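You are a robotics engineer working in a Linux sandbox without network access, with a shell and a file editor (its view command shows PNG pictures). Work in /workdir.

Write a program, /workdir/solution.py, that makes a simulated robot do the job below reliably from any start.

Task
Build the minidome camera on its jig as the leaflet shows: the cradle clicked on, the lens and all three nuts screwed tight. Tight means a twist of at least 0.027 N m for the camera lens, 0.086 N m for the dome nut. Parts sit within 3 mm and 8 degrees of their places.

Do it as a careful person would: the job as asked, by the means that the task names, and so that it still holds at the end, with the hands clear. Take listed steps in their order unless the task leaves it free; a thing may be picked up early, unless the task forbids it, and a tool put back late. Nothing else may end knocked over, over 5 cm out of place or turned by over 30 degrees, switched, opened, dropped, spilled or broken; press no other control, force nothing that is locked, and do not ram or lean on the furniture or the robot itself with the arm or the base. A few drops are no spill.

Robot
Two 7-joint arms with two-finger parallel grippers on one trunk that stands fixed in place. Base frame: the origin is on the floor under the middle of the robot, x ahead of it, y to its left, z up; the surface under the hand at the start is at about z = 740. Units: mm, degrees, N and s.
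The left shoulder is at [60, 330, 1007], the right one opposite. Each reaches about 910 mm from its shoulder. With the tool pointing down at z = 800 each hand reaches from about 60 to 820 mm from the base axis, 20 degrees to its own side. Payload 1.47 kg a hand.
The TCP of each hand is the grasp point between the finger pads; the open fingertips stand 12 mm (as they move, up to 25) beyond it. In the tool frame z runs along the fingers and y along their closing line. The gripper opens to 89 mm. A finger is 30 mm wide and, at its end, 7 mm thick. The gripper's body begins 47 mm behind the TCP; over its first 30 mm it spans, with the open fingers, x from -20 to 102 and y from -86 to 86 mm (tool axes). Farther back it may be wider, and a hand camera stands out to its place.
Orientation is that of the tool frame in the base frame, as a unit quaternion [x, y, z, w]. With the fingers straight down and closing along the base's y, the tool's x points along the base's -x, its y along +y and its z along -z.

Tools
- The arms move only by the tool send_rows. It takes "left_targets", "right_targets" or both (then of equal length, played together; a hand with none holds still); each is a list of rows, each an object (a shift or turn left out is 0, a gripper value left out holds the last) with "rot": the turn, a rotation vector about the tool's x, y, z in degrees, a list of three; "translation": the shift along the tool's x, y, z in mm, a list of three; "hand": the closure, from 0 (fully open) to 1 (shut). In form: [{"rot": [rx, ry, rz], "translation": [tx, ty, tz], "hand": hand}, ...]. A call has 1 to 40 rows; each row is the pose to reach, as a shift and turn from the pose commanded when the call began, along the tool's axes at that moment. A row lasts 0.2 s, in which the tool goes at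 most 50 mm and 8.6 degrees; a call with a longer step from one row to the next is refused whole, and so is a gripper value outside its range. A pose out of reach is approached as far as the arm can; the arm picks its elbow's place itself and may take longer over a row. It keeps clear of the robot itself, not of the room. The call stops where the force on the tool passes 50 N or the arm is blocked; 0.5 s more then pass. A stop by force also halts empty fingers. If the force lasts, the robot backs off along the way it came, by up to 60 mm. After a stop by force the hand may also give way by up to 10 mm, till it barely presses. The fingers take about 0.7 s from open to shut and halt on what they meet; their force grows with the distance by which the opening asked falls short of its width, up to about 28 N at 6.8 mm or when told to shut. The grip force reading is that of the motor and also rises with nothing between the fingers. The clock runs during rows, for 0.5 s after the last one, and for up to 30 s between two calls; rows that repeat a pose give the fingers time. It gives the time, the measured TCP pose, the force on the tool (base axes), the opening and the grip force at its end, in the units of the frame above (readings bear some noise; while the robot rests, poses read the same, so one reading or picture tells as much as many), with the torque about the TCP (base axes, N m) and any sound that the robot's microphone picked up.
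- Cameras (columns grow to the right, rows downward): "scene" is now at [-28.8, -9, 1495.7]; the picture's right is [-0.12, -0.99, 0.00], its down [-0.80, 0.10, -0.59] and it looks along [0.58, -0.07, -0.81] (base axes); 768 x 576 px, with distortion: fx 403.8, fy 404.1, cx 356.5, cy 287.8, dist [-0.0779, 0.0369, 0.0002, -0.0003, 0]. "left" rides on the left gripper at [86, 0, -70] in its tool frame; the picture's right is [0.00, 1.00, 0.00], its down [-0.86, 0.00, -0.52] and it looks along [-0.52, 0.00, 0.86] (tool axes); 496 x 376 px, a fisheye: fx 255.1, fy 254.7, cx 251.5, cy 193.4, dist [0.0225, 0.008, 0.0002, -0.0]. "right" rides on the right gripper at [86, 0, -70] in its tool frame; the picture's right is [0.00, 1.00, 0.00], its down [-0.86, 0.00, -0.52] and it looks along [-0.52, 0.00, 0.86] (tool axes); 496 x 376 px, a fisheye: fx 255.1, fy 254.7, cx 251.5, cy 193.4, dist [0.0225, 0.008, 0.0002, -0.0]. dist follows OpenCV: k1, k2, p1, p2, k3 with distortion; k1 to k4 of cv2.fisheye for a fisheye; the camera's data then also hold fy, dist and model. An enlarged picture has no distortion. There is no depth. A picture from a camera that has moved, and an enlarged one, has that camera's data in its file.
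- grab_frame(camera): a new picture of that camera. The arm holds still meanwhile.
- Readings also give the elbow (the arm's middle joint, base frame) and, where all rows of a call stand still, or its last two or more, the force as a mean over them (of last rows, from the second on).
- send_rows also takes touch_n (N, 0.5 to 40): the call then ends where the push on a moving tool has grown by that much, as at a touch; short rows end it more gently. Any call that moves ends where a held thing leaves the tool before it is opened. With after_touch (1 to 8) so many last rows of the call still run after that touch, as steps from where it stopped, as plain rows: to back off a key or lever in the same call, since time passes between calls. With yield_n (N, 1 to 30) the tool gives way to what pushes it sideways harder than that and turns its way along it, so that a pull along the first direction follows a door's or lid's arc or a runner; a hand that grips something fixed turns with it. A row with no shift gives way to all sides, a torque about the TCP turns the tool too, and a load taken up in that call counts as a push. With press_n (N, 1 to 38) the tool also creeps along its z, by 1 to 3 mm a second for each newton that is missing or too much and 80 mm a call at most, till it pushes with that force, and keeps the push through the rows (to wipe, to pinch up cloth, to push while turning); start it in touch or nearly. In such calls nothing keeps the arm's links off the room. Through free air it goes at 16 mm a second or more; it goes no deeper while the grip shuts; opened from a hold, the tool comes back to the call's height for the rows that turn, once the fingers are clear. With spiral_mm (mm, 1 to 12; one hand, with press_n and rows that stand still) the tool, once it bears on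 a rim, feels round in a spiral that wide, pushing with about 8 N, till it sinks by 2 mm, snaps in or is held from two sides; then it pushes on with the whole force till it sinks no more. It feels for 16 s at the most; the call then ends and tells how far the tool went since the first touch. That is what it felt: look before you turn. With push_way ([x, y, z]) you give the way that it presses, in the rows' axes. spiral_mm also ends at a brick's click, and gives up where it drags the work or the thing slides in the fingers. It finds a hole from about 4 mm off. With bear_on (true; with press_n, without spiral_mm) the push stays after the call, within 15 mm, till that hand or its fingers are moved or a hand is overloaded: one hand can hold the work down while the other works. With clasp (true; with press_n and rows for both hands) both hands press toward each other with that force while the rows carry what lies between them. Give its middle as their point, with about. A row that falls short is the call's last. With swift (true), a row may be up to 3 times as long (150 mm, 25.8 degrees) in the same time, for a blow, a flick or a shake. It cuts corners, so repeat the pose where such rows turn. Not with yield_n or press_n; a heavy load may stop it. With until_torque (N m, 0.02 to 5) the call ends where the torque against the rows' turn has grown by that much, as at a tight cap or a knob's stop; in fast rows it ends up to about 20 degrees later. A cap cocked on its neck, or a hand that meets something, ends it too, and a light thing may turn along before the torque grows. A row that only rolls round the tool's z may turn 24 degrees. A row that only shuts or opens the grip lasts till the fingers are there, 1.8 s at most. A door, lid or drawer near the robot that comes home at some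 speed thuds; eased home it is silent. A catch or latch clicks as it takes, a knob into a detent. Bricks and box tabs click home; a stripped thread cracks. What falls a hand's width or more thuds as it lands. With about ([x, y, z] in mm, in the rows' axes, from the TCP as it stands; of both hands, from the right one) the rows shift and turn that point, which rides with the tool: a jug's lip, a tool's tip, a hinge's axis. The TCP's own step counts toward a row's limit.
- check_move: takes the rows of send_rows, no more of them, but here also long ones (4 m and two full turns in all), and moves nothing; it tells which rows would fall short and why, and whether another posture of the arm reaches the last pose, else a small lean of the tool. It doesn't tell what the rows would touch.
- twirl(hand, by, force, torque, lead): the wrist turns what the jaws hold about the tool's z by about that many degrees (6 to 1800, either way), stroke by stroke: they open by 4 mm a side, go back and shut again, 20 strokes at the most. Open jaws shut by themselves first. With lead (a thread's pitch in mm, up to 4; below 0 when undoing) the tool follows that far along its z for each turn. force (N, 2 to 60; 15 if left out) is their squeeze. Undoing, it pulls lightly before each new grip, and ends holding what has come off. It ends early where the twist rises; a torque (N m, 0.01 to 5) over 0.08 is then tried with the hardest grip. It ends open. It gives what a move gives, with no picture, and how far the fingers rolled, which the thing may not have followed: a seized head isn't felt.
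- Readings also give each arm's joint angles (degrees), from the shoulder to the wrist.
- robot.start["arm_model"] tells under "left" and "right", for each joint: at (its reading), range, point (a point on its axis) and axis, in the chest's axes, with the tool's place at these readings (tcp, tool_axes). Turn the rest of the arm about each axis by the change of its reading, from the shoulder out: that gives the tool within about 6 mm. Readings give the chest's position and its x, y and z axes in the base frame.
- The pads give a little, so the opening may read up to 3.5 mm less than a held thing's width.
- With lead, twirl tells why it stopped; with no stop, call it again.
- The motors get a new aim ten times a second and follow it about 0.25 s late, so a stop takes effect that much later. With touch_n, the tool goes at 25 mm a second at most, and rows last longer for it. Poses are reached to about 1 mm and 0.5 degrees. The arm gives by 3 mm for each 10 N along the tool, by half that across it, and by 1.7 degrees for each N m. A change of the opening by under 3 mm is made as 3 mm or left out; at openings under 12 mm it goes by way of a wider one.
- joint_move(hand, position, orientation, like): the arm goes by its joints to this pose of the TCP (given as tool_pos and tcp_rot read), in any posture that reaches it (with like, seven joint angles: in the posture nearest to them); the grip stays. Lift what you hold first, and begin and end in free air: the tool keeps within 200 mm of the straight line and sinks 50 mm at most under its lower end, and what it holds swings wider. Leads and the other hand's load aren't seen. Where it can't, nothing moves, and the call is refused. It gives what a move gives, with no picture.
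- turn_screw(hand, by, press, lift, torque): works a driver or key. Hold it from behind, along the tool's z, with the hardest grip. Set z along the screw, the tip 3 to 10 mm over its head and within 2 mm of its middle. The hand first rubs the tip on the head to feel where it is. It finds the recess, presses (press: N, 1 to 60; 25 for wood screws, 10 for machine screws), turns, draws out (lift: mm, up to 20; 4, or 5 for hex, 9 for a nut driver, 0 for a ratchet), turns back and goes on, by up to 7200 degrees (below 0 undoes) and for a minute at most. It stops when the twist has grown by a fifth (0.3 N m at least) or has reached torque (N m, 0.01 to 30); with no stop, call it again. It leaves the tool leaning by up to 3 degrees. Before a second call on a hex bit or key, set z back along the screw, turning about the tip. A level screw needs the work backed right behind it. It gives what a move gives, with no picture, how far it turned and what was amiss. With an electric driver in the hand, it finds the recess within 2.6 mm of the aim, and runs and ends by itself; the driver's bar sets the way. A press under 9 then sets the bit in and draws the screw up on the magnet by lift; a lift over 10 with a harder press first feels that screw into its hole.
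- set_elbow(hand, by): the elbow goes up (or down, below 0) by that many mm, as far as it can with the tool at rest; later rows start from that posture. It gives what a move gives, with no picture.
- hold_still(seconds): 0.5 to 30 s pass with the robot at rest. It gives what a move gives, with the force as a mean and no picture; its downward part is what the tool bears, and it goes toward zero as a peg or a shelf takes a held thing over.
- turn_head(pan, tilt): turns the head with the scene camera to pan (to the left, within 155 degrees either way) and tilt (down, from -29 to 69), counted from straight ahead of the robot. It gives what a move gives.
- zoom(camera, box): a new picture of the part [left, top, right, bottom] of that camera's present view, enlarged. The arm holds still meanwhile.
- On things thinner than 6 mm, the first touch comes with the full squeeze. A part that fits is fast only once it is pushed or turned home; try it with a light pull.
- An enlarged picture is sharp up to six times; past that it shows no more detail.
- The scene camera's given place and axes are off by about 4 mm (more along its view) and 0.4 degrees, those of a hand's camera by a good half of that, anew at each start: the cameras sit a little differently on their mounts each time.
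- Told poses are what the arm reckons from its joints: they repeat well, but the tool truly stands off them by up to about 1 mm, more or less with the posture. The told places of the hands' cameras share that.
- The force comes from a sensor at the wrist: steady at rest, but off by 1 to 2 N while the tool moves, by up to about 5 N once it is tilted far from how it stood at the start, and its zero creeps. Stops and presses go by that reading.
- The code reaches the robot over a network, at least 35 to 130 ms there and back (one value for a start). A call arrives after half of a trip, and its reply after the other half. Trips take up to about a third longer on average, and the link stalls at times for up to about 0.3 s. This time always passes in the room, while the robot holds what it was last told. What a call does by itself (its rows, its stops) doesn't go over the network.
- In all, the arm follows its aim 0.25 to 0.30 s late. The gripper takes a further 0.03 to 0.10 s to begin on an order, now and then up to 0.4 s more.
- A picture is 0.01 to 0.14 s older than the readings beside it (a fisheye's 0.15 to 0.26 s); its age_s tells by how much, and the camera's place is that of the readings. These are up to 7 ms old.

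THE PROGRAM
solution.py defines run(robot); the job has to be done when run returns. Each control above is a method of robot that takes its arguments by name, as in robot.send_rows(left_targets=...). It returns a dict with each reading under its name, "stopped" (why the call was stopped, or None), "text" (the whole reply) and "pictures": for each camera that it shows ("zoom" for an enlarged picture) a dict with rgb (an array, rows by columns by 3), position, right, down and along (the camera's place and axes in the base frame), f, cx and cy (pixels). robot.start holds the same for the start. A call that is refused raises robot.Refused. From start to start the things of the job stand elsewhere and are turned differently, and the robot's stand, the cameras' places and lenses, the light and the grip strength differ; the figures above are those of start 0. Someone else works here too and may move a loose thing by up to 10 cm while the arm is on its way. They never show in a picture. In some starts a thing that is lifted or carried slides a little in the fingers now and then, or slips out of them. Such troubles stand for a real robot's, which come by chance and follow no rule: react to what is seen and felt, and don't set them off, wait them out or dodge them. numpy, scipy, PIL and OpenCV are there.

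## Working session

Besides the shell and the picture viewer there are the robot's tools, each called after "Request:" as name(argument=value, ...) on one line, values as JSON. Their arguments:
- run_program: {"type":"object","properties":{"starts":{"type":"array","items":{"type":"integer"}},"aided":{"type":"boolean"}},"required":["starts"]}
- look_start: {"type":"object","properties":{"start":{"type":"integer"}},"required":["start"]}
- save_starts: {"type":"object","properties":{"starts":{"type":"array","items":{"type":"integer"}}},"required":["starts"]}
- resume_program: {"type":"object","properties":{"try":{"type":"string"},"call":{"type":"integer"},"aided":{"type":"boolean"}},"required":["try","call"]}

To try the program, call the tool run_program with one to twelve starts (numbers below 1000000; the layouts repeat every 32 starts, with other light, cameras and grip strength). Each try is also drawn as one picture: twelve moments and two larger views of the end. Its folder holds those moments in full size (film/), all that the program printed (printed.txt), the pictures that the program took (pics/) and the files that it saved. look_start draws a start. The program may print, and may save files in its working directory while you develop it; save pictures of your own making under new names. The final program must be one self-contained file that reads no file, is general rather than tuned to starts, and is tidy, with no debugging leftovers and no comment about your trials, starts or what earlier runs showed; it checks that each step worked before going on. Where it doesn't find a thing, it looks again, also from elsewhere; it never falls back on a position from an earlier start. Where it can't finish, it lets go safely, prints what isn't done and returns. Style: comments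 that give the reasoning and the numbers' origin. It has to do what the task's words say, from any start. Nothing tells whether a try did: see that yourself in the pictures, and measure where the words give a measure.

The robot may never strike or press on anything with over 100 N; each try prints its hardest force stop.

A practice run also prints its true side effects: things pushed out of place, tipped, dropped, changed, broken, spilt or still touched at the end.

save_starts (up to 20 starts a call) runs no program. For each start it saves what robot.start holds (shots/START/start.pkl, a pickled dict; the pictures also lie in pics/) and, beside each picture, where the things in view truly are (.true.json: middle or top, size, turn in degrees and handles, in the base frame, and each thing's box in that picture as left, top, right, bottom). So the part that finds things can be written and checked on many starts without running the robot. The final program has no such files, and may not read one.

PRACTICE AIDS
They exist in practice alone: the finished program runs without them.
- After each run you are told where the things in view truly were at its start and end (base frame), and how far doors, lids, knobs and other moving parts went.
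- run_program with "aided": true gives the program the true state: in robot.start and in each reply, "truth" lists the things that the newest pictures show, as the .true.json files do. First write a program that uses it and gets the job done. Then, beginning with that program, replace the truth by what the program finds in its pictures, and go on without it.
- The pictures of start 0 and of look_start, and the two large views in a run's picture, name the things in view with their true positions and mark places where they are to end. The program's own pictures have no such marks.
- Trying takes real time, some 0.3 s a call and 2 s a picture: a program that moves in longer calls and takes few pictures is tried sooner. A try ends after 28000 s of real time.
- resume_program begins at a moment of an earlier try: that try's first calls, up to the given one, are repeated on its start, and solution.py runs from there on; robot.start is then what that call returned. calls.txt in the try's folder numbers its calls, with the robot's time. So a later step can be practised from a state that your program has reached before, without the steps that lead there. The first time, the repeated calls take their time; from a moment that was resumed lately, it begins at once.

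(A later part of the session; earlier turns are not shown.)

View /workdir/pics/a.png

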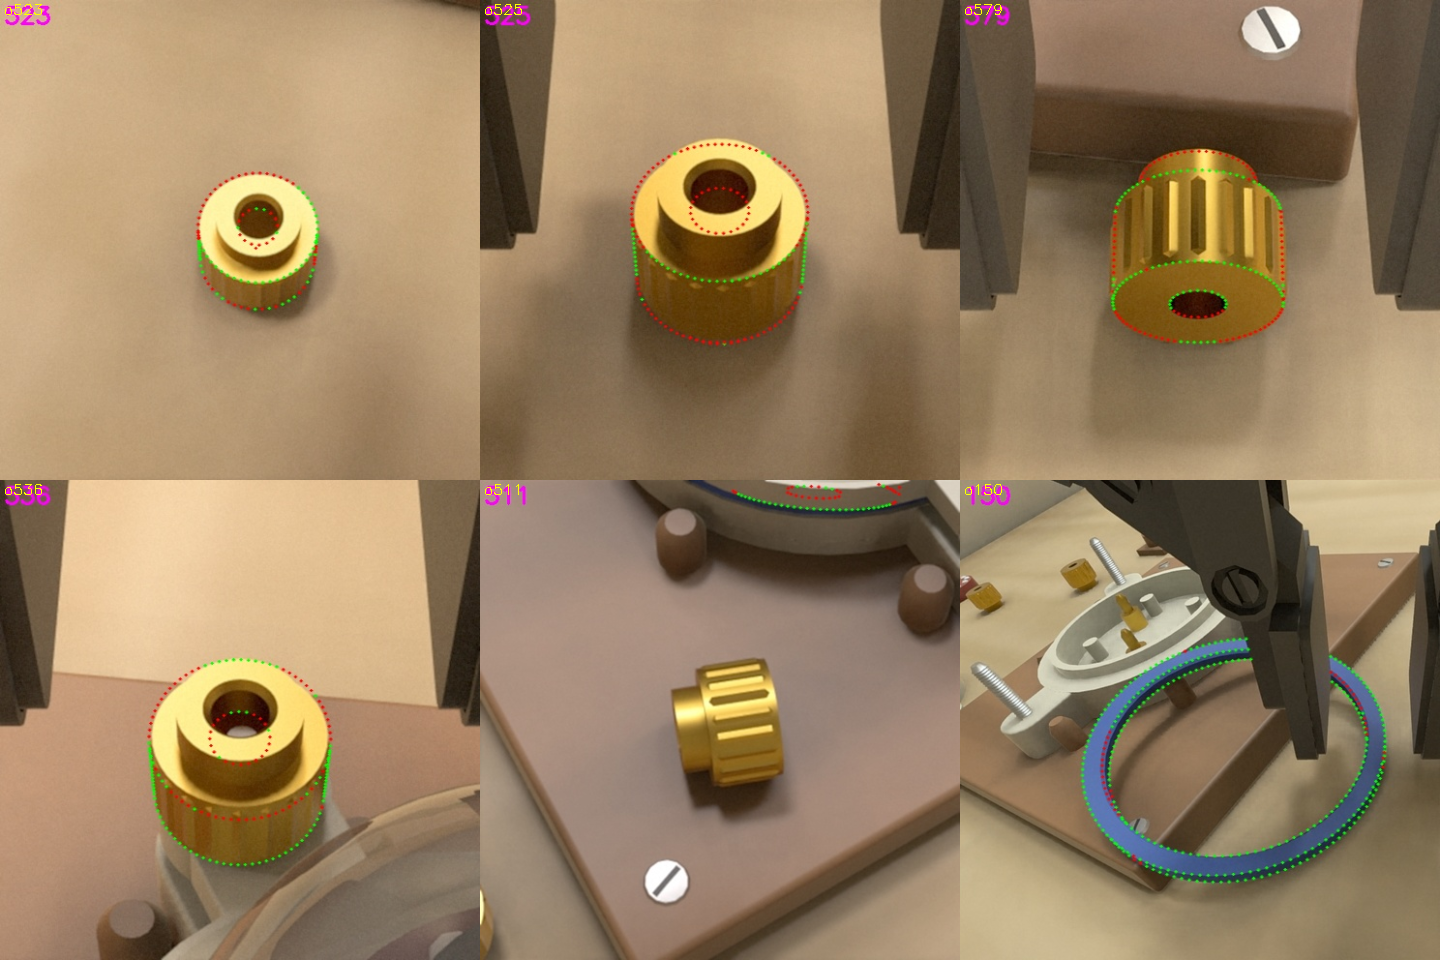

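```bash
cd /workdir && wc -l src/* && cat src/10_geom.py src/20_solid.py src/30_parts.py
```

```text
    85 src/10_geom.py
   141 src/20_solid.py
   133 src/30_parts.py
   207 src/40_view.py
   119 src/45_survey.py
   124 src/50_arm.py
   143 src/60_drive.py
   220 src/70_plan.py
   252 src/75_bench.py
    65 src/78_strokes.py
   501 src/80_job.py
  1990 total
import contextlib
import itertools
from collections import namedtuple

import cv2
import numpy as np
from scipy import ndimage
from scipy.spatial.transform import Rotation


# ---------------------------------------------------------------- poses (4 x 4 matrices, mm and degrees)

def shift(x=0.0, y=0.0, z=0.0):
    pose = np.eye(4)
    pose[:3, 3] = x, y, z
    return pose


def turn(x=0.0, y=0.0, z=0.0):
    """A pure turn, given as a rotation vector."""
    pose = np.eye(4)
    pose[:3, :3] = cv2.Rodrigues(np.radians([x, y, z]).astype(float))[0]
    return pose


def upright(place, yaw=0.0):
    return shift(*place) @ turn(z=yaw)


def inverse(pose):
    back = np.eye(4)
    back[:3, :3] = pose[:3, :3].T
    back[:3, 3] = -pose[:3, :3].T @ pose[:3, 3]
    return back


def carry(pose, points):
    return np.asarray(points, float) @ pose[:3, :3].T + pose[:3, 3]


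def rotvec(pose):
    return np.degrees(Rotation.from_matrix(pose[:3, :3]).as_rotvec())


def yaw_of(pose):
    return np.degrees(np.arctan2(pose[1, 0] - pose[0, 1], pose[0, 0] + pose[1, 1]))


def lean_of(pose):
    """Angle between the pose's z axis and the vertical."""
    return np.degrees(np.arccos(np.clip(pose[2, 2], -1, 1)))


def bearing(start, end):
    return np.degrees(np.arctan2(end[1] - start[1], end[0] - start[0]))


def nudged(pose, step):
    """The pose shifted by step[:3] and turned about its own origin by step[3:], both along the base axes."""
    moved = turn(*step[3:]) @ pose
    moved[:3, 3] = pose[:3, 3] + step[:3]
    return moved


def gap(start, end):
    """The step for which nudged(start, step) is end."""
    return np.r_[end[:3, 3] - start[:3, 3], rotvec(end @ inverse(start))]


def raised(pose, height):
    return shift(z=height) @ pose


def wrapped(angle, period=360.0):
    return (angle + period / 2) % period - period / 2


def polar(radius, angle):
    return radius * np.array([np.cos(np.radians(angle)), np.sin(np.radians(angle))])


def norm(vector):
    return float(np.linalg.norm(vector))


# ---------------------------------------------------------------- shapes

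class Solid:
    """A profile of (radius, height) corners, listed anticlockwise, swept round an upright axis.

    With a core (half sizes in x and y) the sweep follows a rectangle at that radius from the core:
    its corners are round, or sharp if square is set. That covers discs, rings, boxes, trays and lugs.
    """

    def __init__(self, profile, at=None, core=(0.0, 0.0), square=False):
        self.profile = np.array(profile, float)
        self.at = np.eye(4) if at is None else at
        self.back = np.linalg.inv(self.at)
        self.core, self.square = np.array(core, float), square
        self.low = np.r_[-self.core - self.profile[:, 0].max(), self.profile[:, 1].min()]
        self.high = np.r_[self.core + self.profile[:, 0].max(), self.profile[:, 1].max()]

    def contains(self, points):
        local = carry(self.back, points)
        inside = np.all((local > self.low) & (local < self.high), axis=1)
        local = local[inside]
        out = np.maximum(np.abs(local[:, :2]) - self.core, 0.0)
        radius = (out.max(axis=1) if self.square else np.hypot(*out.T)) + 1e-6
        odd = np.zeros(len(local), bool)
        for (r0, z0), (r1, z1) in zip(self.profile, np.roll(self.profile, -1, axis=0)):
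            if z0 != z1:
                spans = (local[:, 2] >= z0) != (local[:, 2] >= z1)
                odd ^= spans & (radius < r0 + (local[:, 2] - z0) * (r1 - r0) / (z1 - z0))
        inside[inside] = odd
        return inside

    def _round_trip(self, radius, spacing):
        """Points of the sweep at one radius, and the outward direction at each."""
        points, outward = [], []
        sides = self.core + (radius if self.square else 0.0)
        for quarter in range(4):
            normal = np.round(polar(1, 90 * quarter))
            length = sides[1 - quarter % 2]
            count = int(round(2 * length / spacing))
            along = ((np.arange(count) + 0.5) / max(count, 1) * 2 - 1) * length
            points.append(normal * (self.core + radius) + np.outer(along, [-normal[1], normal[0]]))
            outward.append(np.tile(normal, (count, 1)))
            if not self.square:
                count = max(2, int(round(radius * np.pi / 2 / spacing)))
                arc = polar(1, 90 * (quarter + (np.arange(count) + 0.5) / count)).T
                points.append(np.sign(arc) * self.core + radius * arc)
                outward.append(arc)
        return np.vstack(points), np.vstack(outward)

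    def edges(self, eye, spacing):
        """Points on all creases and on the outline seen from eye: (point, direction, a point just inside)."""
        eye = carry(self.back, eye)
        found = []
        before, after = np.roll(self.profile, 1, axis=0), np.roll(self.profile, -1, axis=0)
        for earlier, corner, later in zip(before, self.profile, after):
            come, go = corner - earlier, later - corner
            come, go = come / norm(come), go / norm(go)
            if corner[0] > 0:
                flat, outward = self._round_trip(corner[0], spacing)
                inward = np.array([-come[1] - go[1], come[0] + go[0]])
                ones = np.ones((len(flat), 1))
                found.append((np.c_[flat, corner[1] * ones], np.c_[-outward[:, 1], outward[:, 0], 0 * ones],
                              np.c_[inward[0] * outward, inward[1] * ones]))
            if go[1] == 0 or max(corner[0], later[0]) == 0:
                continue
            count = max(1, int(round(norm(later - corner) / spacing)))
            line = corner + np.outer((np.arange(count) + 0.5) / count, later - corner)
            for signs in ((1, 1), (-1, 1), (-1, -1), (1, -1)):
                ways = [np.array(signs, float)] if self.square else self._grazing(eye, signs, line.mean(0), go)
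                for way in ways:
                    found.append((np.c_[self.core * signs + np.outer(line[:, 0], way), line[:, 1]],
                                  np.tile(np.r_[go[0] * way, go[1]], (count, 1)),
                                  np.tile(np.r_[-go[1] * way, go[0]], (count, 1))))
        points, directions, inward = (np.vstack(column) for column in zip(*found))
        return carry(self.at, points), directions @ self.at[:3, :3].T, carry(self.at, points + 0.2 * inward)

    def _grazing(self, eye, signs, middle, slope):
        """Directions, within one round corner, in which a line of sight grazes the flank."""
        toward = eye[:2] - self.core * signs
        cosine = (middle[0] - slope[0] / slope[1] * (middle[1] - eye[2])) / max(norm(toward), 1e-6)
        if abs(cosine) >= 1:
            return []
        facing, spread = bearing((0, 0), toward), np.degrees(np.arccos(cosine))
        return [way for way in (polar(1, facing + spread), polar(1, facing - spread)) if np.all(way * signs > 0)]


def rod(radius, bottom, top, at=None, chamfer=0.0, **shape):
    cap = [(radius, top - chamfer), (radius - chamfer, top)] if chamfer else [(radius, top)]
    return Solid([(0, bottom), (radius, bottom), *cap, (0, top)], at, **shape)


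def box(length, width, bottom, top, at=None, chamfer=0.0):
    half = min(length, width) / 2
    return rod(half, bottom, top, at, chamfer, core=(length / 2 - half, width / 2 - half), square=True)


def inside_any(solids, points):
    inside = np.zeros(len(points), bool)
    for solid in solids:
        inside |= solid.contains(points)
    return inside


def moved(solids, pose):
    return [Solid(s.profile, pose @ s.at, s.core, s.square) for s in solids]


def outline(solids):
    """Points all over the creases of a shape, enough to span its hull."""
    return np.vstack([solid.edges(solid.at[:3, 3] + [0, 0, 1000], 2.0)[0] for solid in solids])


def in_sight(points, eye, solids):
    """Which points the eye can see: steps along each line of sight, finer near the point."""
    toward = eye - points
    toward /= np.linalg.norm(toward, axis=1, keepdims=True)
    steps = np.r_[0.3, 0.7, 1.2, 2:12:1.0, 12:40:2.0, 40:120:4.0]
    free = np.ones(len(points), bool)
    for solid in solids:
        # Only the lines that cross the solid's bounding box need to be stepped along.
        start, way = carry(solid.back, points), toward @ solid.back[:3, :3].T + 1e-9
        first, second = (solid.low - start) / way, (solid.high - start) / way
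        enter, leave = np.minimum(first, second).max(axis=1), np.maximum(first, second).min(axis=1)
        line, step = np.nonzero((steps > enter[:, None]) & (steps < leave[:, None]) & free[:, None])
        free[line[solid.contains(points[line] + toward[line] * steps[step, None])]] = False
    return free


def visible_edges(solids, eye, spacing, blockers=()):
    """Points and directions of the edges that the eye sees; seams within a joined body are no edges."""
    points, directions = [], []
    for solid in solids:
        on_edge, direction, within = solid.edges(eye, spacing)
        real = ~inside_any([other for other in solids if other is not solid], within)
        points.append(on_edge[real])
        directions.append(direction[real])
    points, directions = np.vstack(points), np.vstack(directions)
    seen = in_sight(points, eye, [*solids, *blockers])
    return points[seen], directions[seen]


# ---------------------------------------------------------------- the parts, as measured (mm)
# A part's origin is the middle of its underside. Assembled, its x axis points away from the gland.

THIRDS = (0, 120, 240)
PINS = ((15, 15), (-6, -15))
STUD_CIRCLE, STUD_TOP = 54.0, 31.5


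def radial(radius, angle):
    return turn(z=angle) @ shift(radius)


def tube(inner, outer, bottom, top, at=None):
    return Solid([(inner, bottom), (outer, bottom), (outer, top), (inner, top)], at)


def spot(radius, height, at=None):
    """A flat round mark."""
    return rod(radius, height - 0.02, height, at)


def peg(radius, bottom, top, tip, taper, at):
    return Solid([(0, bottom), (radius, bottom), (radius, top - taper), (tip, top), (0, top)], at)


class Kind:
    """One sort of part: its shape, how the fingers take it, and where it sits above the jig's top.

    period is the turn after which it looks the same (0 if it is round). width is what the fingers close on, with
    their tips at the height tip, aside and across from its middle; ways are the hand's turns that fit its sides.
    seat is the height of its underside when it is home. Above that, it first meets what takes it at guide, is let
    go at drop where the fingers can go no lower, and rests at proud until it is clicked or screwed home.
    """

    def __init__(self, name, solids, period, width, tip, seat, guide, ways=range(0, 360, 15), aside=0.0,
                 across=(0.0,), drop=0.0, proud=0.0, grips=None, thread=None, bulk=None):
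        self.name, self.solids, self.period, self.seat, self.guide = name, solids, period, seat, guide
        self.width, self.tip, self.ways, self.aside, self.across = width, tip, ways, aside, across
        self.drop, self.proud, self.thread, self.bulk = drop, proud, thread, bulk or solids
        self.grips = grips or (width + 2, width - 2, 0)      # fingers that come at full speed flick a light part away
        self.points = outline(self.bulk)
        self.height, self.radius = self.points[:, 2].max(), np.hypot(*self.points[:, :2].T).max()

    def showing(self, angle):
        """What shows of a turn about the part's own axis."""
        return wrapped(angle, self.period) if self.period else 0.0


# free: degrees that a part can be turned blindly, a little short of its stop. torque: the twist to reach, in N m.
# stiffness: how fast the twist may grow, in N m a degree. swings: how far the hand may turn each way, the best first.
Thread = namedtuple('Thread', 'free torque stiffness swings')
SIDES = (0, 90, 180, 270)

# The jig's origin is the middle of its four screws, on its top.
PEGS = [(x, side * y) for side in (1, -1) for x, y in ((49.65, 13.6), (21.65, 41.6), (-16.55, 51.9), (-40.15, 38.3))]
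JIG = [box(153.8, 158.4, -12, 0),
       *[rod(2.85, 0, 0.6, shift(x, y)) for x in (-67.6, 67.6) for y in (-70, 70)],
       *[peg(4, 0, 10, 2.25, 2.9, shift(*at)) for at in PEGS]]
JIG_HEIGHT = RACK_HEIGHT = 12.0       # the rack is what the sealing ring waits on
NEST = shift(-2.35)

# The base is taken across its 84 mm drum, 4.3 mm off the middle: there the fingers pass between lugs and pegs.
BASE = Kind('dome base', [
    Solid([(0, 0), (42, 0), (42, 12), (34.55, 12), (34.55, 15.5), (31.9, 15.5), (31.9, 5), (0, 5)]),
    *[rod(9, 0, 11.9, radial(STUD_CIRCLE - 5, angle), core=(5, 0)) for angle in THIRDS],
    *[peg(2.5, 11.9, STUD_TOP, 1.4, 1.9, radial(STUD_CIRCLE, angle)) for angle in THIRDS],
    *[Solid([(0, 5), (3.85, 5), (3.85, 12), (2, 12), (2, 16.9), (0.9, 19.1), (0, 19.1)], shift(*at)) for at in PINS],
    *[rod(2.9, 5, 12, shift(*at)) for at in ((15, -15), (-15, 15), (-16, -15))],
    peg(5.5, 0, 17.3, 3, 4.8, shift(-41.5, 0, 6.3) @ turn(y=-90))],
    period=360, width=84, tip=6.5, seat=0, guide=10, ways=(0, 180), aside=4.3, drop=1.0)
# The sealing ring squashes at 1 N and is pinched by its wall, 37 mm off its middle.
SEAL = Kind('sealing ring', [tube(36, 41, 0, 4)],
            period=0, width=7.5, tip=0.4, seat=12, guide=3.5, across=(37, -37), drop=2.5)
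# The board is too thin for its edges and is taken by its plug.
BOARD = Kind('camera board', [
    box(42, 42, 0, 2), box(14, 14, 2, 12, chamfer=1.3), box(4.5, 18, 2, 7, shift(-18.5, 3)),
    box(12, 5, 2, 3, shift(-1.9, 17.7)), box(5, 12, 2, 3, shift(17.8, 0)), box(8, 5, 2, 3, shift(8.2, -17.7)),
    *[spot(2.8, 2.3, shift(*at)) for at in PINS]],
    period=360, width=14, tip=5.8, seat=12, guide=7.1, ways=(0, 180), aside=1.5, drop=2.0)
CRADLE = Kind('sensor cradle', [
    box(24, 24, 0, 10),
    Solid([(0, 10), (14.8, 10), (14.8, 19), (13.57, 19), (12.36, 17.8), (12.36, 12.2), (0, 12.2)], square=True)],
    period=90, width=29.6, tip=7.5, seat=14, guide=10, ways=SIDES, proud=1.3)
BLOCK = Kind('sensor block', [
    box(24, 24, 0, 14.9), box(5, 5, 14.9, 15.2),
    Solid([(6.23, 14.9), (8.48, 14.9), (8.48, 19.9), (7.04, 19.9), (6.23, 19.05)])],
    period=90, width=24, tip=7.8, seat=26.2, guide=6.8, ways=SIDES)
# The lens has three turns to go, onto a hard stop. Tight is 0.027 N m; the wrist's sensor alone scatters by that much.
LENS = Kind('camera lens', [Solid([(0, 0), (6.1, 0), (6.1, 3.8), (8, 3.8), (8, 16.4), (7.3, 17.7), (5.8, 17.7),
                                   (0, 17.7)])],
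            period=0, width=16, tip=5.5, seat=42.3, guide=3.8, proud=1.8, thread=Thread(950, 0.09, 0.02, (60, 37, 25)))
INFRARED = Kind('infrared ring', [
    tube(9.1, 19.95, 0, 7.95), *[spot(2.1, 8.5, radial(16.27, angle)) for angle in range(0, 360, 30)]],
    period=30, width=39.9, tip=1.5, seat=41.1, guide=19)
# The hood is soft. Squeezed by 0.3 to 2 mm it is held and still fits over the lens.
HOOD = Kind('lens hood', [Solid([(8.63, 0), (12.47, 0), (12.47, 10.9), (9.45, 10.9), (8.63, 10.1)])],
            period=0, width=24.9, tip=2.0, seat=49.1, guide=11, drop=2.5, grips=(28, 23.8))
# The clear dome gives no edges to rely on, but it is in the way, and it is what the fingers take.
COVER = Kind('dome cover', [
    Solid([(34, 0), (42, 0), (42, 6), (26.8, 12), (26.7, 12), (26.7, 6)]),
    *[tube(2.93, 9, 0, 5.9, radial(STUD_CIRCLE, angle)) for angle in THIRDS],
    *[box(9, 16, 0, 5.9, radial(45, angle)) for angle in THIRDS]],
    period=120, width=58.8, tip=13.5, seat=16, guide=15.5,
    bulk=[*[rod(*step) for step in ((42, 0, 7), (37, 7, 9), (33, 9, 11), (29.4, 11, 37), (27, 37, 46), (21, 46, 55.5))],
          *[rod(9, 0, 5.9, radial(STUD_CIRCLE - 5, angle), core=(5, 0)) for angle in THIRDS]])
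# A nut has almost six turns to go and then squeezes the seal. Tight is 0.086 N m; the fingers slip at 0.15 to 0.2.
NUT = Kind('dome nut', [Solid([(2.82, 0), (6, 0), (6, 3.9), (8.5, 3.9), (8.5, 14), (2.82, 14)])],
           period=0, width=17, tip=6.5, seat=21.9, guide=9.6, proud=4.5, thread=Thread(2000, 0.14, 0.003, (50, 37, 25)))

ORDER = (BASE, SEAL, BOARD, CRADLE, BLOCK, LENS, INFRARED, HOOD, COVER, NUT, NUT, NUT)      # the leaflet's steps
SITS_ON = {SEAL: BASE, BOARD: BASE, CRADLE: BOARD, BLOCK: CRADLE, LENS: BLOCK, INFRARED: LENS, HOOD: LENS,
           COVER: BASE, NUT: BASE}
CLOSED = BASE.solids + moved(COVER.solids, shift(z=COVER.seat))      # the base with the cover on it


def fingers(opening):
    """The two fingertips in the tool frame: a 2 mm pad on a slightly larger plate."""
    solids = []
    for side in (1, -1):
        at = shift(0, side * opening / 2, tip_depth(opening)) @ turn(x=-90 * side)
        solids += [rod(3.4, 0, 2.05, shift(z=-21.1) @ at, core=(11.4, 15.6)),
                   rod(4.3, 2.05, 7.05, shift(z=-20.7) @ at, core=(11.65, 15.7))]
    return solids


def knuckles(opening):
    """What else of the gripper can hide things from the hand camera."""
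    tip, half = tip_depth(opening), opening / 2
    return [box(56, 104, -90, -47),
            *[box(20, 6.5, tip - 50, tip - 9, shift(0, side * (half + 10.4))) for side in (1, -1)],
            *[box(24, 34, tip - 70, tip - 39, shift(0, side * (half + 17))) for side in (1, -1)]]
```

```bash
cd /workdir && cat src/70_plan.py src/75_bench.py
```

```text
# ---------------------------------------------------------------- keeping clear

LINK_MARGIN, HAND_MARGIN, FINGER_MARGIN = 15.0, 8.0, 2.0       # mm; the link balls are true to about 5 mm
VIA_SCATTER = np.array([1, 1, 1, 0.7, 0.2, 0.5, 0])      # it is the shoulder and the elbow that dodge


def placed(balls, pose):
    return np.c_[carry(pose, balls[:, :3]), balls[:, 3]]


class Space:
    """What a moving arm has to keep clear of: the side wall, the bench top, fixtures and shapes.

    Fixtures come as (height, map of the distance to their footprint). lenience is taken off all margins.
    """

    def __init__(self, wall, solids, fixtures=(), lenience=0.0):
        self.wall, self.fixtures, self.lenience = wall, fixtures, lenience
        self.back = np.array([solid.back for solid in solids])
        self.rounding = np.array([0.0 if solid.square else solid.profile[:, 0].max() for solid in solids])
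        self.low, self.high = np.array([solid.low for solid in solids]), np.array([solid.high for solid in solids])

    def room(self, balls, table=True):
        """The free distance round each ball."""
        local = np.einsum('nij,mj->mni', self.back[:, :3, :3], balls[:, :3]) + self.back[:, :3, 3]
        beside = np.maximum(np.abs(local[..., :2]) - self.high[:, :2] + self.rounding[:, None], 0)
        beside = np.maximum(np.hypot(beside[..., 0], beside[..., 1]) - self.rounding, 0)
        beyond = np.maximum(np.maximum(self.low[:, 2] - local[..., 2], local[..., 2] - self.high[:, 2]), 0)
        free = [np.hypot(beside, beyond).min(axis=1), balls[:, 1] - self.wall]
        if table:
            free.append(balls[:, 2] - TABLE)
        cells = balls[:, :2] - MAP_CORNER
        mapped = np.clip(cells, 0, np.array(MAP_SIZE) - 1).astype(int)
        for height, distance in self.fixtures:
            beside = distance[mapped[:, 0], mapped[:, 1]] + np.maximum(-cells[:, 0], 0)
            free.append(np.hypot(beside, np.maximum(balls[:, 2] - TABLE - height, 0)))
        return np.min(free, axis=0) - balls[:, 3] + self.lenience

    def body_slack(self, chain, joints):
        """How much nearer the links and the gripper's body could come to anything."""
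        links, hand = chain.link_balls(joints), placed(HAND_BALLS, chain.pose(joints))
        room = self.room(np.vstack([links, hand]))
        return min(room[:len(links)].min() - LINK_MARGIN, room[len(links):].min() - HAND_MARGIN)

    def finger_slack(self, tool, opening):
        return self.room(placed(finger_balls(opening), tool), table=False).min() - FINGER_MARGIN

    def slack(self, chain, joints, opening):
        """The same for the whole arm in free travel, where the fingers too keep well away."""
        fingertips = self.room(placed(finger_balls(opening), chain.pose(joints))).min() - LINK_MARGIN
        return min(self.body_slack(chain, joints), fingertips)

    def postures(self, chain, tool, opening):
        """The best few postures at a pose in free air: roomy ones, with the elbow little swung."""
        free = [joints for joints in chain.postures(tool) if self.slack(chain, joints, opening) >= 0]
        return sorted(free, key=lambda joints: abs(joints[2]) / 3 - min(self.body_slack(chain, joints), 25))[:4]

    def allows(self, chain, joints, poses):
        """Whether rows can lead the arm from this posture through the poses."""
        for pose in [*between(chain.pose(joints), poses[0]), *poses[1:]]:
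            joints = chain.solve(joints, pose)
            if not chain.sound(joints) or self.body_slack(chain, joints) < 0:
                return False
        return True

    def route(self, chain, start, end, opening):
        """Postures to pass on a joint move from start to end: none if the straight way is free, else one.

        An arm that is already too near something may stay that near, but not come nearer.
        """
        floor = min(0.0, self.slack(chain, start, opening), self.slack(chain, end, opening)) - 0.3

        def free(first, second):
            count = int(np.abs((second - first) / [3, 3, 3, 3, 6, 6, 10]).max()) + 3
            return all(self.slack(chain, first + (second - first) * share, opening) > floor
                       for share in np.r_[0.02, np.arange(1, count) / count])

        if free(start, end):
            return [end]
        chance = np.random.default_rng(0)
        for scatter in np.linspace(8, 35, 300):
            via = start + (end - start) * chance.uniform(0.1, 0.9) + scatter * chance.normal(size=7) * VIA_SCATTER
            if chain.sound(via) and self.slack(chain, via, opening) > 8 and free(start, via) and free(via, end):
                return [via, end]
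        return None


# ---------------------------------------------------------------- ways to take, carry and turn a part

SPARE = 7.0          # mm that each open finger stands off a part it is to take
AJAR = 6.0           # mm that the fingers open between two strokes at a thread
BACK_OFF = 100.0     # from this far back along the fingers the camera has its first look
HOVER = 14.0         # mm between a held part and what takes it, for the camera to see both
FIRST_TURN = 25.0    # degrees that a threaded part is started by, before the hand lets go of it

Plan = namedtuple('Plan', 'arm joints hold goal hover lenience')
Stance = namedtuple('Stance', 'arm joints hold swing')


def gape(kind):
    return min(kind.width + 2 * SPARE, FULLY_OPEN)


def pinch(width, tip, way, tilt, across=0.0):
    """The tool's pose with the fingertips at the height tip. A tilt is about the closing line, so the pads stay flat.

    The pad's lower corner has a radius of 4.3 mm and lies 11.7 mm off the middle; the more the hand tilts,
    the more that corner does the holding.
    """
    corner = 11.7 * np.clip(tilt / 25, -1, 1)
    height = tip + 4.3 + (11.7 - abs(corner)) * abs(np.sin(np.radians(tilt)))
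    return upright((0, 0, height), way) @ DOWN @ turn(y=tilt) @ shift(corner, across, 4.3 - tip_depth(width))


def grasps(kind, tilt):
    """The tool's poses, in the part's frame, in which the fingers can hold it."""
    return [shift(kind.aside) @ pinch(kind.width, kind.tip, way, tilt, across)
            for way in kind.ways for across in kind.across]


def makeshifts(kind, tilt):
    """More such poses, good enough to get a part out of a tight spot: higher up, or with an end of the pads."""
    if kind in (BASE, SEAL):
        return grasps(kind, tilt)
    return [shift(*polar(end, way)) @ pinch(kind.width, kind.tip + 1.7, way, tilt)
            for end in ((0,) if tilt else (0, 8, -8)) for way in (SIDES if kind is BOARD else kind.ways)]


def footings(thing):
    """Level frames under the middle of a toppled part, with x toward its top, or along a side if it is upside down."""
    kind, pose = thing.kind, thing.pose
    foot = [*thing.middle()[:2], carry(pose, kind.points)[:, 2].min()]
    if lean_of(pose) < 150:
        return [upright(foot, bearing((0, 0), pose[:2, 2]))]
    return [upright(foot, yaw_of(pose @ DOWN) + way) for way in kind.ways]


def righting(thing):
    """The tool's pose over a footing from which it can roll a toppled part upright.

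    The hand leans 15 degrees toward the part's top and later swings to 55 the other way, where its body is 1 cm off
    the bench; the part falls the last 20 degrees by itself. For either corner of the pads to clear the bench in its
    turn, they take it only 3 mm deep and 5 mm off their middle, and no lower than 8 mm.
    """
    height = max(thing.middle()[2] - carry(thing.pose, thing.kind.points)[:, 2].min(), 8)
    return shift(z=height) @ turn(y=15) @ turn(z=180) @ DOWN @ shift(5, 0, 3 - tip_depth(thing.kind.width))


def carrying(space, thing, hold, end):
    """Poses of a held part on its way to end: straight up, across as low as is safe, and straight down.

    Carried low, a part that slips has little way to fall; at 25 mm it still clears any small part on the bench.
    """
    kind = thing.kind
    rim = [(*polar(kind.radius - 6, angle), 6, 6) for angle in range(0, 360, 30)]
    hand = placed(np.vstack([finger_balls(kind.width), HAND_BALLS]), hold)
    balls = np.vstack([(0, 0, 6, 6), (0, 0, kind.height - 2, 6), rim, hand])

    def at(pose, height):
        return raised(pose, height - pose[2, 3])

    def safe(pose):
        return next((height for height in TABLE + np.arange(25, 125, 8)
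                     if space.room(placed(balls, at(pose, height))).min() > 12), TABLE + 125)

    stations = [thing.pose, *between(thing.pose, end, mm=36)]
    legs = [max(safe(pose) for pose in [first, *between(first, second, mm=12)])
            for first, second in zip(stations, stations[1:])]
    heights = np.maximum([thing.pose[2, 3] + 20, *legs], [*legs, end[2, 3]])
    way = between(thing.pose, at(thing.pose, heights[0]), mm=25)
    for station, height in zip(stations[1:], heights[1:]):
        way += between(way[-1], at(station, height), mm=48, degrees=8.3)
    return way + between(way[-1], end, mm=25)


def errand(space, thing, hold, goal, hover):
    """The tool's poses from where it takes a part to where it lets go of it."""
    way = [thing.pose, *carrying(space, thing, hold, raised(goal, hover)), goal]
    if thing.kind.thread:
        way.append(goal @ turn(z=-FIRST_TURN))
    return [pose @ hold for pose in way]


def best_plan(arm, space, thing, holds, goals, hover, whim, suits=lambda tool: True):
    """Tries holds, the roomiest first, with the goals that need the least turning. Returns a Plan or None.

    Of equally roomy holds, it prefers those that bring the wrist's last joint near the angle whim.
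    """
    chain, ranked = arm.chain, []
    for hold in holds:
        tool = thing.pose @ hold
        slack = space.finger_slack(tool, gape(thing.kind))
        if slack >= 0 and chain.may_reach(tool):
            ranked.append((abs(chain.roll(tool) - whim) / 60 - min(slack, 8), len(ranked), hold))
    for _, _, hold in sorted(ranked):
        near = [goal for goal in goals if suits(goal @ hold) and chain.may_reach(goal @ hold)]
        near.sort(key=lambda goal: abs(chain.roll(goal @ hold) - chain.roll(thing.pose @ hold))
                  + abs(chain.roll(goal @ hold) - whim) + norm(goal[:3, 3] - thing.pose[:3, 3]))
        postures = space.postures(chain, thing.pose @ hold @ shift(z=-BACK_OFF), FULLY_OPEN) if near else []
        for goal in near[:9] if postures else []:
            way = errand(space, thing, hold, goal, hover)
            for joints in postures:
                if space.allows(chain, joints, way):
                    return Plan(arm, joints, hold, goal, hover, space.lenience)
    return None


def best_stance(arm, space, pose, holds, opening, swing, whim):
    """A posture above a built-in part, from which the hand can come down on it and turn by swing either way."""
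    chain = arm.chain
    for hold in sorted(holds, key=lambda hold: abs(chain.roll(pose @ hold) - whim)):
        way = [pose @ turn(z=swing * share) @ hold for share in (0, 0.33, 0.67, 1, 0.5, 0, -0.33, -0.67, -1)]
        if chain.may_reach(way[0]) and all(space.finger_slack(tool, opening) >= 0 for tool in way):
            for height in (70, 45):
                for joints in space.postures(chain, raised(way[0], height), opening):
                    if space.allows(chain, joints, way):
                        return Stance(arm, joints, hold, swing)
    return None


# ---------------------------------------------------------------- what is known of the bench

FREE = [3, 3, 3, 5, 5, 5]       # spread for fitting a thing that may lie askew
# Shares of a shape's edges that agree with a picture: about 0.8 where the part is, 0.5 for a black part between
# the black fingers, and under 0.3 where there is no such part.
# Tried every way up, a shape can reach 0.55 on other things.
PLAIN, CLEAR, SURE, PRESENT, FAINT = 0.72, 0.62, 0.52, 0.36, 0.25


def lying(kind, place, yaws, leans, heights):
    """Poses of a part with its middle over a place and its lowest point at each height, leaning every way."""
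    poses = []
    for yaw, lean in itertools.product(yaws, leans):
        for heading in range(0, 360, 360 if lean in (0, 180) else 45 if lean < 45 else 15):
            pose = turn(z=heading) @ turn(y=lean) @ upright((0, 0, -kind.height / 2), yaw - heading * (lean < 45))
            lowest = carry(pose, kind.points)[:, 2].min()
            poses += [shift(*place[:2], height - lowest) @ pose for height in heights]
    return poses


def hunt(view, solids, poses, distance, blockers):
    """Locates a part in any attitude. A few edges agree anywhere, so a pose that is much hidden counts for less,
    and so does one that would stick in other things.
    """
    fits, points = [(poses[0], 0.0)], outline(solids)
    starts = search(view, solids, poses, distance, keep=8)
    if starts and distance > 20:      # that far off a shape is seen at another angle, so it is laid out there anew
        aside = carry(starts[0], points).mean(axis=0) - carry(poses[0], points).mean(axis=0)
        starts += search(view, solids, [shift(*aside[:2]) @ pose for pose in poses], 10, keep=6)
    for start in starts:
        pose, support = fit(view, solids, start, FREE, blockers)
        seen, whole = (len(Trace(view, solids, pose, hiding).points) for hiding in (blockers, ()))
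        sunk = inside_any(blockers, carry(pose, points)).mean()
        fits.append((pose, support * min(1, 1.5 * seen / max(whole, 1)) * min(1, 1.1 - 2 * sunk)))
    return max(fits, key=lambda found: found[1])


class Thing:
    """One part, and what is believed of it."""

    def __init__(self, kind, pose, sure=True, level=True):
        self.kind, self.pose = kind, pose
        self.sure = sure        # it has been made out clearly
        self.level = level      # its height and lean are known from what bears it, not from a picture
        self.bias = 0.0         # how much too high the hand's camera sees it
        self.held = None        # its pose in the tool frame, while it is in a hand
        self.haven = None       # where it can be put down if it does not go in
        self.free_turn = kind.thread.free if kind.thread else 0

    def solids(self):
        return moved(self.kind.solids, self.pose)

    def shapes(self):
        """How it may look now, in its own frame: the fingers squash the hood by some per cent."""
        if self.kind is not HOOD or self.held is None:
            return [self.kind.solids]
        return [moved(HOOD.solids, inverse(self.held) @ np.diag([1, squash, 1, 1]) @ self.held)
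                for squash in np.arange(1, 0.92, -0.015)]

    def middle(self):
        return carry(self.pose, [0, 0, self.kind.height / 2])

    def tolerance(self):
        """Differences in height and lean that one picture plainly tells; the larger the part, the finer."""
        if self.kind.radius > 35:
            return (0.9, 1.0) if self.held is not None else (2.0, 1.5)
        return 2.5, 4.0

    def observe(self, view, distance, blockers, rests=()):
        """Puts the pose right from a picture, and returns whether the part is there, within distance.

        The believed height and lean are kept unless the picture plainly says otherwise. Where the shape fits poorly,
        it is tried leaning; a loose part is tried every way up, at all the heights where it may rest.
        """
        kind, loose = self.kind, len(rests) > 0
        turns = (-6, -3, 0, 3, 6) if kind.period else None
        pose, found, support, solids = max(((*sight(view, solids, self.pose, distance, blockers, turns), solids)
                                            for solids in self.shapes()), key=lambda sighting: sighting[2])
        free, share = fit(view, solids, found, FREE, blockers)
        slight = np.degrees(np.arcsin(np.minimum(np.array([3, 7, 14]) / (2 * kind.radius), 0.5)))     # an edge lifted
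        any_yaw = np.arange(0, kind.period or 1, 10)
        for yaws, leans in ((any_yaw, [0]), (None, slight), ([0], [75, 90]), (any_yaw, [180])):
            if share < PLAIN and (loose or yaws is None):
                if yaws is None:
                    yaws = [yaw_of(pose), yaw_of(free)] if kind.period and loose else [yaw_of(pose)]
                poses = lying(kind, self.middle(), yaws, leans, rests if loose else [pose[2, 3]])
                other, agreeing = hunt(view, solids, poses, distance + 4, blockers)
                if agreeing > max(share + 0.08, CLEAR * loose):
                    free, share = other, agreeing
        height, lean = self.tolerance()
        differs = abs(free[2, 3] - self.bias - pose[2, 3]) > height or lean_of(inverse(pose) @ free) > lean
        askew = share > support - 0.03 and (differs or not self.level)
        if (share if askew else support) < (SURE if loose else PRESENT):
            return False
        if not askew:
            self.pose = pose
            self.bias = np.clip(found[2, 3] - pose[2, 3], -2, 2) if loose else self.bias
            return True
        # A part that seems to hover over the bench or the jig, or to be sunk in, in truth lies on it.
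        short = TABLE + np.array([0, JIG_HEIGHT]) - carry(free, kind.points)[:, 2].min()
        rise = min(short, key=abs) if loose and np.abs(short).min() < 4 else -self.bias
        spin = yaw_of(inverse(self.pose) @ free)
        self.pose = slid(view, free, carry(free, [0, 0, kind.height / 2]), rise) @ turn(z=kind.showing(spin) - spin)
        self.level = loose and abs(short[0]) < 4 and lean_of(free) < lean
        if self.level:
            self.pose = upright([*self.pose[:2, 3], TABLE], yaw_of(self.pose))
        return True


class Bench:
    """The jig, the side wall, the fixtures, and the parts: loose ones and those built in."""

    def __init__(self, wall):
        self.jig, self.wall, self.fixtures = None, wall, []
        self.loose, self.built = [], []
        self.leads = []         # where parts were when something went wrong
        self.survey = self.known = self.tall = None
        self.settled = None     # map cells where, at the first look, there was something other than wood or a part

    def take_stock(self, views):
        """Finds the parts that are still to be built in, in pictures from the head.

        Kinds whose patches look alike are told apart by their edges, the most telling shapes first. What fits
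        clearly is dealt out first; a part that lies askew fits poorly and gets what is left.
        """
        self.survey = survey = Survey(views)
        self.wall, self.known = survey.wall(self.jig), survey.cover(JIG, self.jig)
        self.tall = wider_than(survey.clutter(self.known), 120, 8)
        self.loose, wanted = [], list(ORDER[len(self.built):])
        taken = self.taken(survey, strict=self.settled is not None)
        sightings = {kind: survey.sightings(kind, taken, self.jig) for kind in PATCHES if kind in wanted}
        for needed in (SURE, FAINT):
            for kind, seen in sightings.items():
                for pose, support in seen:
                    if kind in wanted and support > needed and not taken[cell(pose[:2, 3])]:
                        suspect = any(lead.kind is kind and norm(gap(lead.pose, pose)[:2]) < 15 for lead in self.leads)
                        self.loose.append(Thing(kind, pose, sure=support > SURE and not suspect))
                        wanted.remove(kind)
                        taken |= survey.cover(kind.bulk, pose)
        if self.settled is None:
            self.settled = ndimage.distance_transform_edt(~survey.clutter(self.taken(survey) | self.known)) < 5
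        self.map_fixtures()

    def taken(self, survey, strict=False):
        """The cells of a survey that are accounted for or beyond the wall; if strict, the settled ones too."""
        covers = [survey.cover(thing.kind.bulk, thing.pose) for thing in self.loose + self.built if thing.sure]
        beyond = np.indices(MAP_SIZE)[1] + MAP_CORNER[1] < self.wall + 8
        return np.any([self.tall, beyond, *covers, *[self.settled] * strict], axis=0)

    def map_fixtures(self):
        """All else that is not bare wood is a fixture.

        One picture gives no heights. Cables and stands are low, cartons and devices are a hand high,
        and anything as wide as the leaflet rises to its height a little behind its foot.
        """
        for thing in self.loose + self.built:
            self.known |= self.survey.cover(thing.kind.bulk, thing.pose)
        low = self.survey.clutter(self.known)
        bulky = wider_than(low, 50, 14) & ~self.known
        behind = ndimage.distance_transform_edt(self.tall) > 45
        self.fixtures = [(height, ndimage.distance_transform_edt(~mask))
                         for height, mask in ((13, low), (90, bulky), (270, behind)) if mask.any()]

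    def hints(self, kind, survey):
        """The likeliest places for a missing part: new patches of its colour, then old ones of about its shape."""
        new = survey.sightings(kind, self.taken(survey, strict=True), self.jig)
        old = survey.sightings(kind, self.taken(survey) | ~self.settled, self.jig)
        return [Thing(kind, pose, sure=False) for pose, _ in new[:5] + [one for one in old[:2] if one[1] > FAINT]]

    def space(self, without=None, lenience=0.0):
        if self.survey is None:
            # Until the bench has been looked over, keep 14 cm above it and short of whatever stands at its back.
            return Space(self.wall, [box(2000, 3000, 0, TABLE + 140), box(400, 3000, 0, 1100, shift(1020))])
        things = [thing for thing in self.loose + self.built if thing is not without]
        solids = [solid for thing in things for solid in moved(thing.kind.bulk, thing.pose)]
        return Space(self.wall, solids + moved(JIG, self.jig), self.fixtures, lenience)

    def free_spots(self, arm, radius, without=None):
        """Places on the bare bench that the arm reaches with ease and that have room all round."""
        spots = np.array([(x, y, TABLE + 6, 0) for x in range(380, 680, 20) for y in range(-300, 320, 20)], float)
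        spots = spots[np.linalg.norm(spots[:, :2] - arm.chain.shoulder[:2], axis=1) < 640]
        spots = spots[spots[:, 1] > self.wall + 200]
        room = self.space(without).room(spots, table=False) - radius
        chosen = []
        for k in np.argsort(-room):
            if room[k] > min(45, room.max() - 5) and all(norm(spots[k, :2] - spot) > 55 for spot in chosen):
                chosen.append(spots[k, :2])
        return chosen

    def blockers(self, place, without=None):
        """The shapes near a place that may hide what lies there."""
        near = [thing for thing in self.loose + self.built if norm(thing.pose[:2, 3] - place[:2]) < 120]
        return [solid for thing in near if thing.sure and thing is not without for solid in thing.solids()]

    def rests(self, thing):
        """The heights at which a loose part may have come to lie: on the bench, on the jig, or on the work."""
        near = norm(gap(self.jig, thing.pose)[:2]) < 110
        top = max([TABLE, *[part.pose[2, 3] + part.kind.height for part in self.built if near]])
        return np.r_[TABLE, np.arange(TABLE + JIG_HEIGHT, max(top, TABLE + JIG_HEIGHT) + 5, 8)]

    def in_the_way(self):
        """Loose parts within the base's outline (63 mm from its middle), or high enough to meet the hand near it."""
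        def crowds(thing):
            points = carry(inverse(self.jig @ NEST) @ thing.pose, thing.kind.points)
            return np.any(np.hypot(*points[:, :2].T) < np.where(points[:, 2] > 33, 90, 66))
        return [thing for thing in self.loose if crowds(thing)]

    def way_out(self, thing):
        """The direction and distance that take a small part 3 mm clear of the bare jig's pegs."""
        if not self.built and thing.kind.radius < 35:
            hull = cv2.convexHull(carry(thing.pose, thing.kind.points)[:, :2].astype(np.float32))
            pegs, ways = carry(self.jig, [(*at, 0) for at in PEGS])[:, :2], polar(1, np.arange(0, 360, 15)).T
            for distance in range(40):
                depths = [max(cv2.pointPolygonTest(hull, tuple(at - distance * way), True) for at in pegs)
                          for way in ways]
                if min(depths) < -7:
                    return ways[np.argmin(depths)], distance
        return np.zeros(2), 0

    def under(self, kind):
        return next(thing for thing in self.built if thing.kind is SITS_ON[kind])

    def seat_of(self, kind):
        """The pose that a part of this kind has when it is home."""
        if kind is BASE:
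            return self.jig @ NEST
        under = self.under(kind)
        yaw = yaw_of((under if under.kind.period else self.built[0]).pose)
        seat = upright([*under.pose[:2, 3], self.jig[2, 3] + kind.seat], yaw)
        if kind is NUT:
            return seat @ radial(STUD_CIRCLE, THIRDS[sum(thing.kind is NUT for thing in self.built)])
        return seat

    def is_home(self, thing):
        """Whether this is the part that is due, and in its place within the 3 mm and 8 degrees that the job allows."""
        kind = thing.kind
        if kind is not ORDER[len(self.built)]:
            return False
        off = inverse(self.seat_of(kind)) @ thing.pose
        height, lean = thing.tolerance()
        return (norm(off[:2, 3]) < 3 and abs(off[2, 3] - kind.proud) < height and lean_of(off) < lean
                and abs(kind.showing(yaw_of(off))) < 8)

    def build_in(self, thing):
        kind, seat = thing.kind, self.seat_of(thing.kind)
        turned = kind.showing(yaw_of(thing.pose) - yaw_of(seat))
        thing.pose = upright([*thing.pose[:2, 3], seat[2, 3] + kind.proud], yaw_of(seat) + turned)
        thing.level = True
        self.loose.remove(thing)
        self.built.append(thing)
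```

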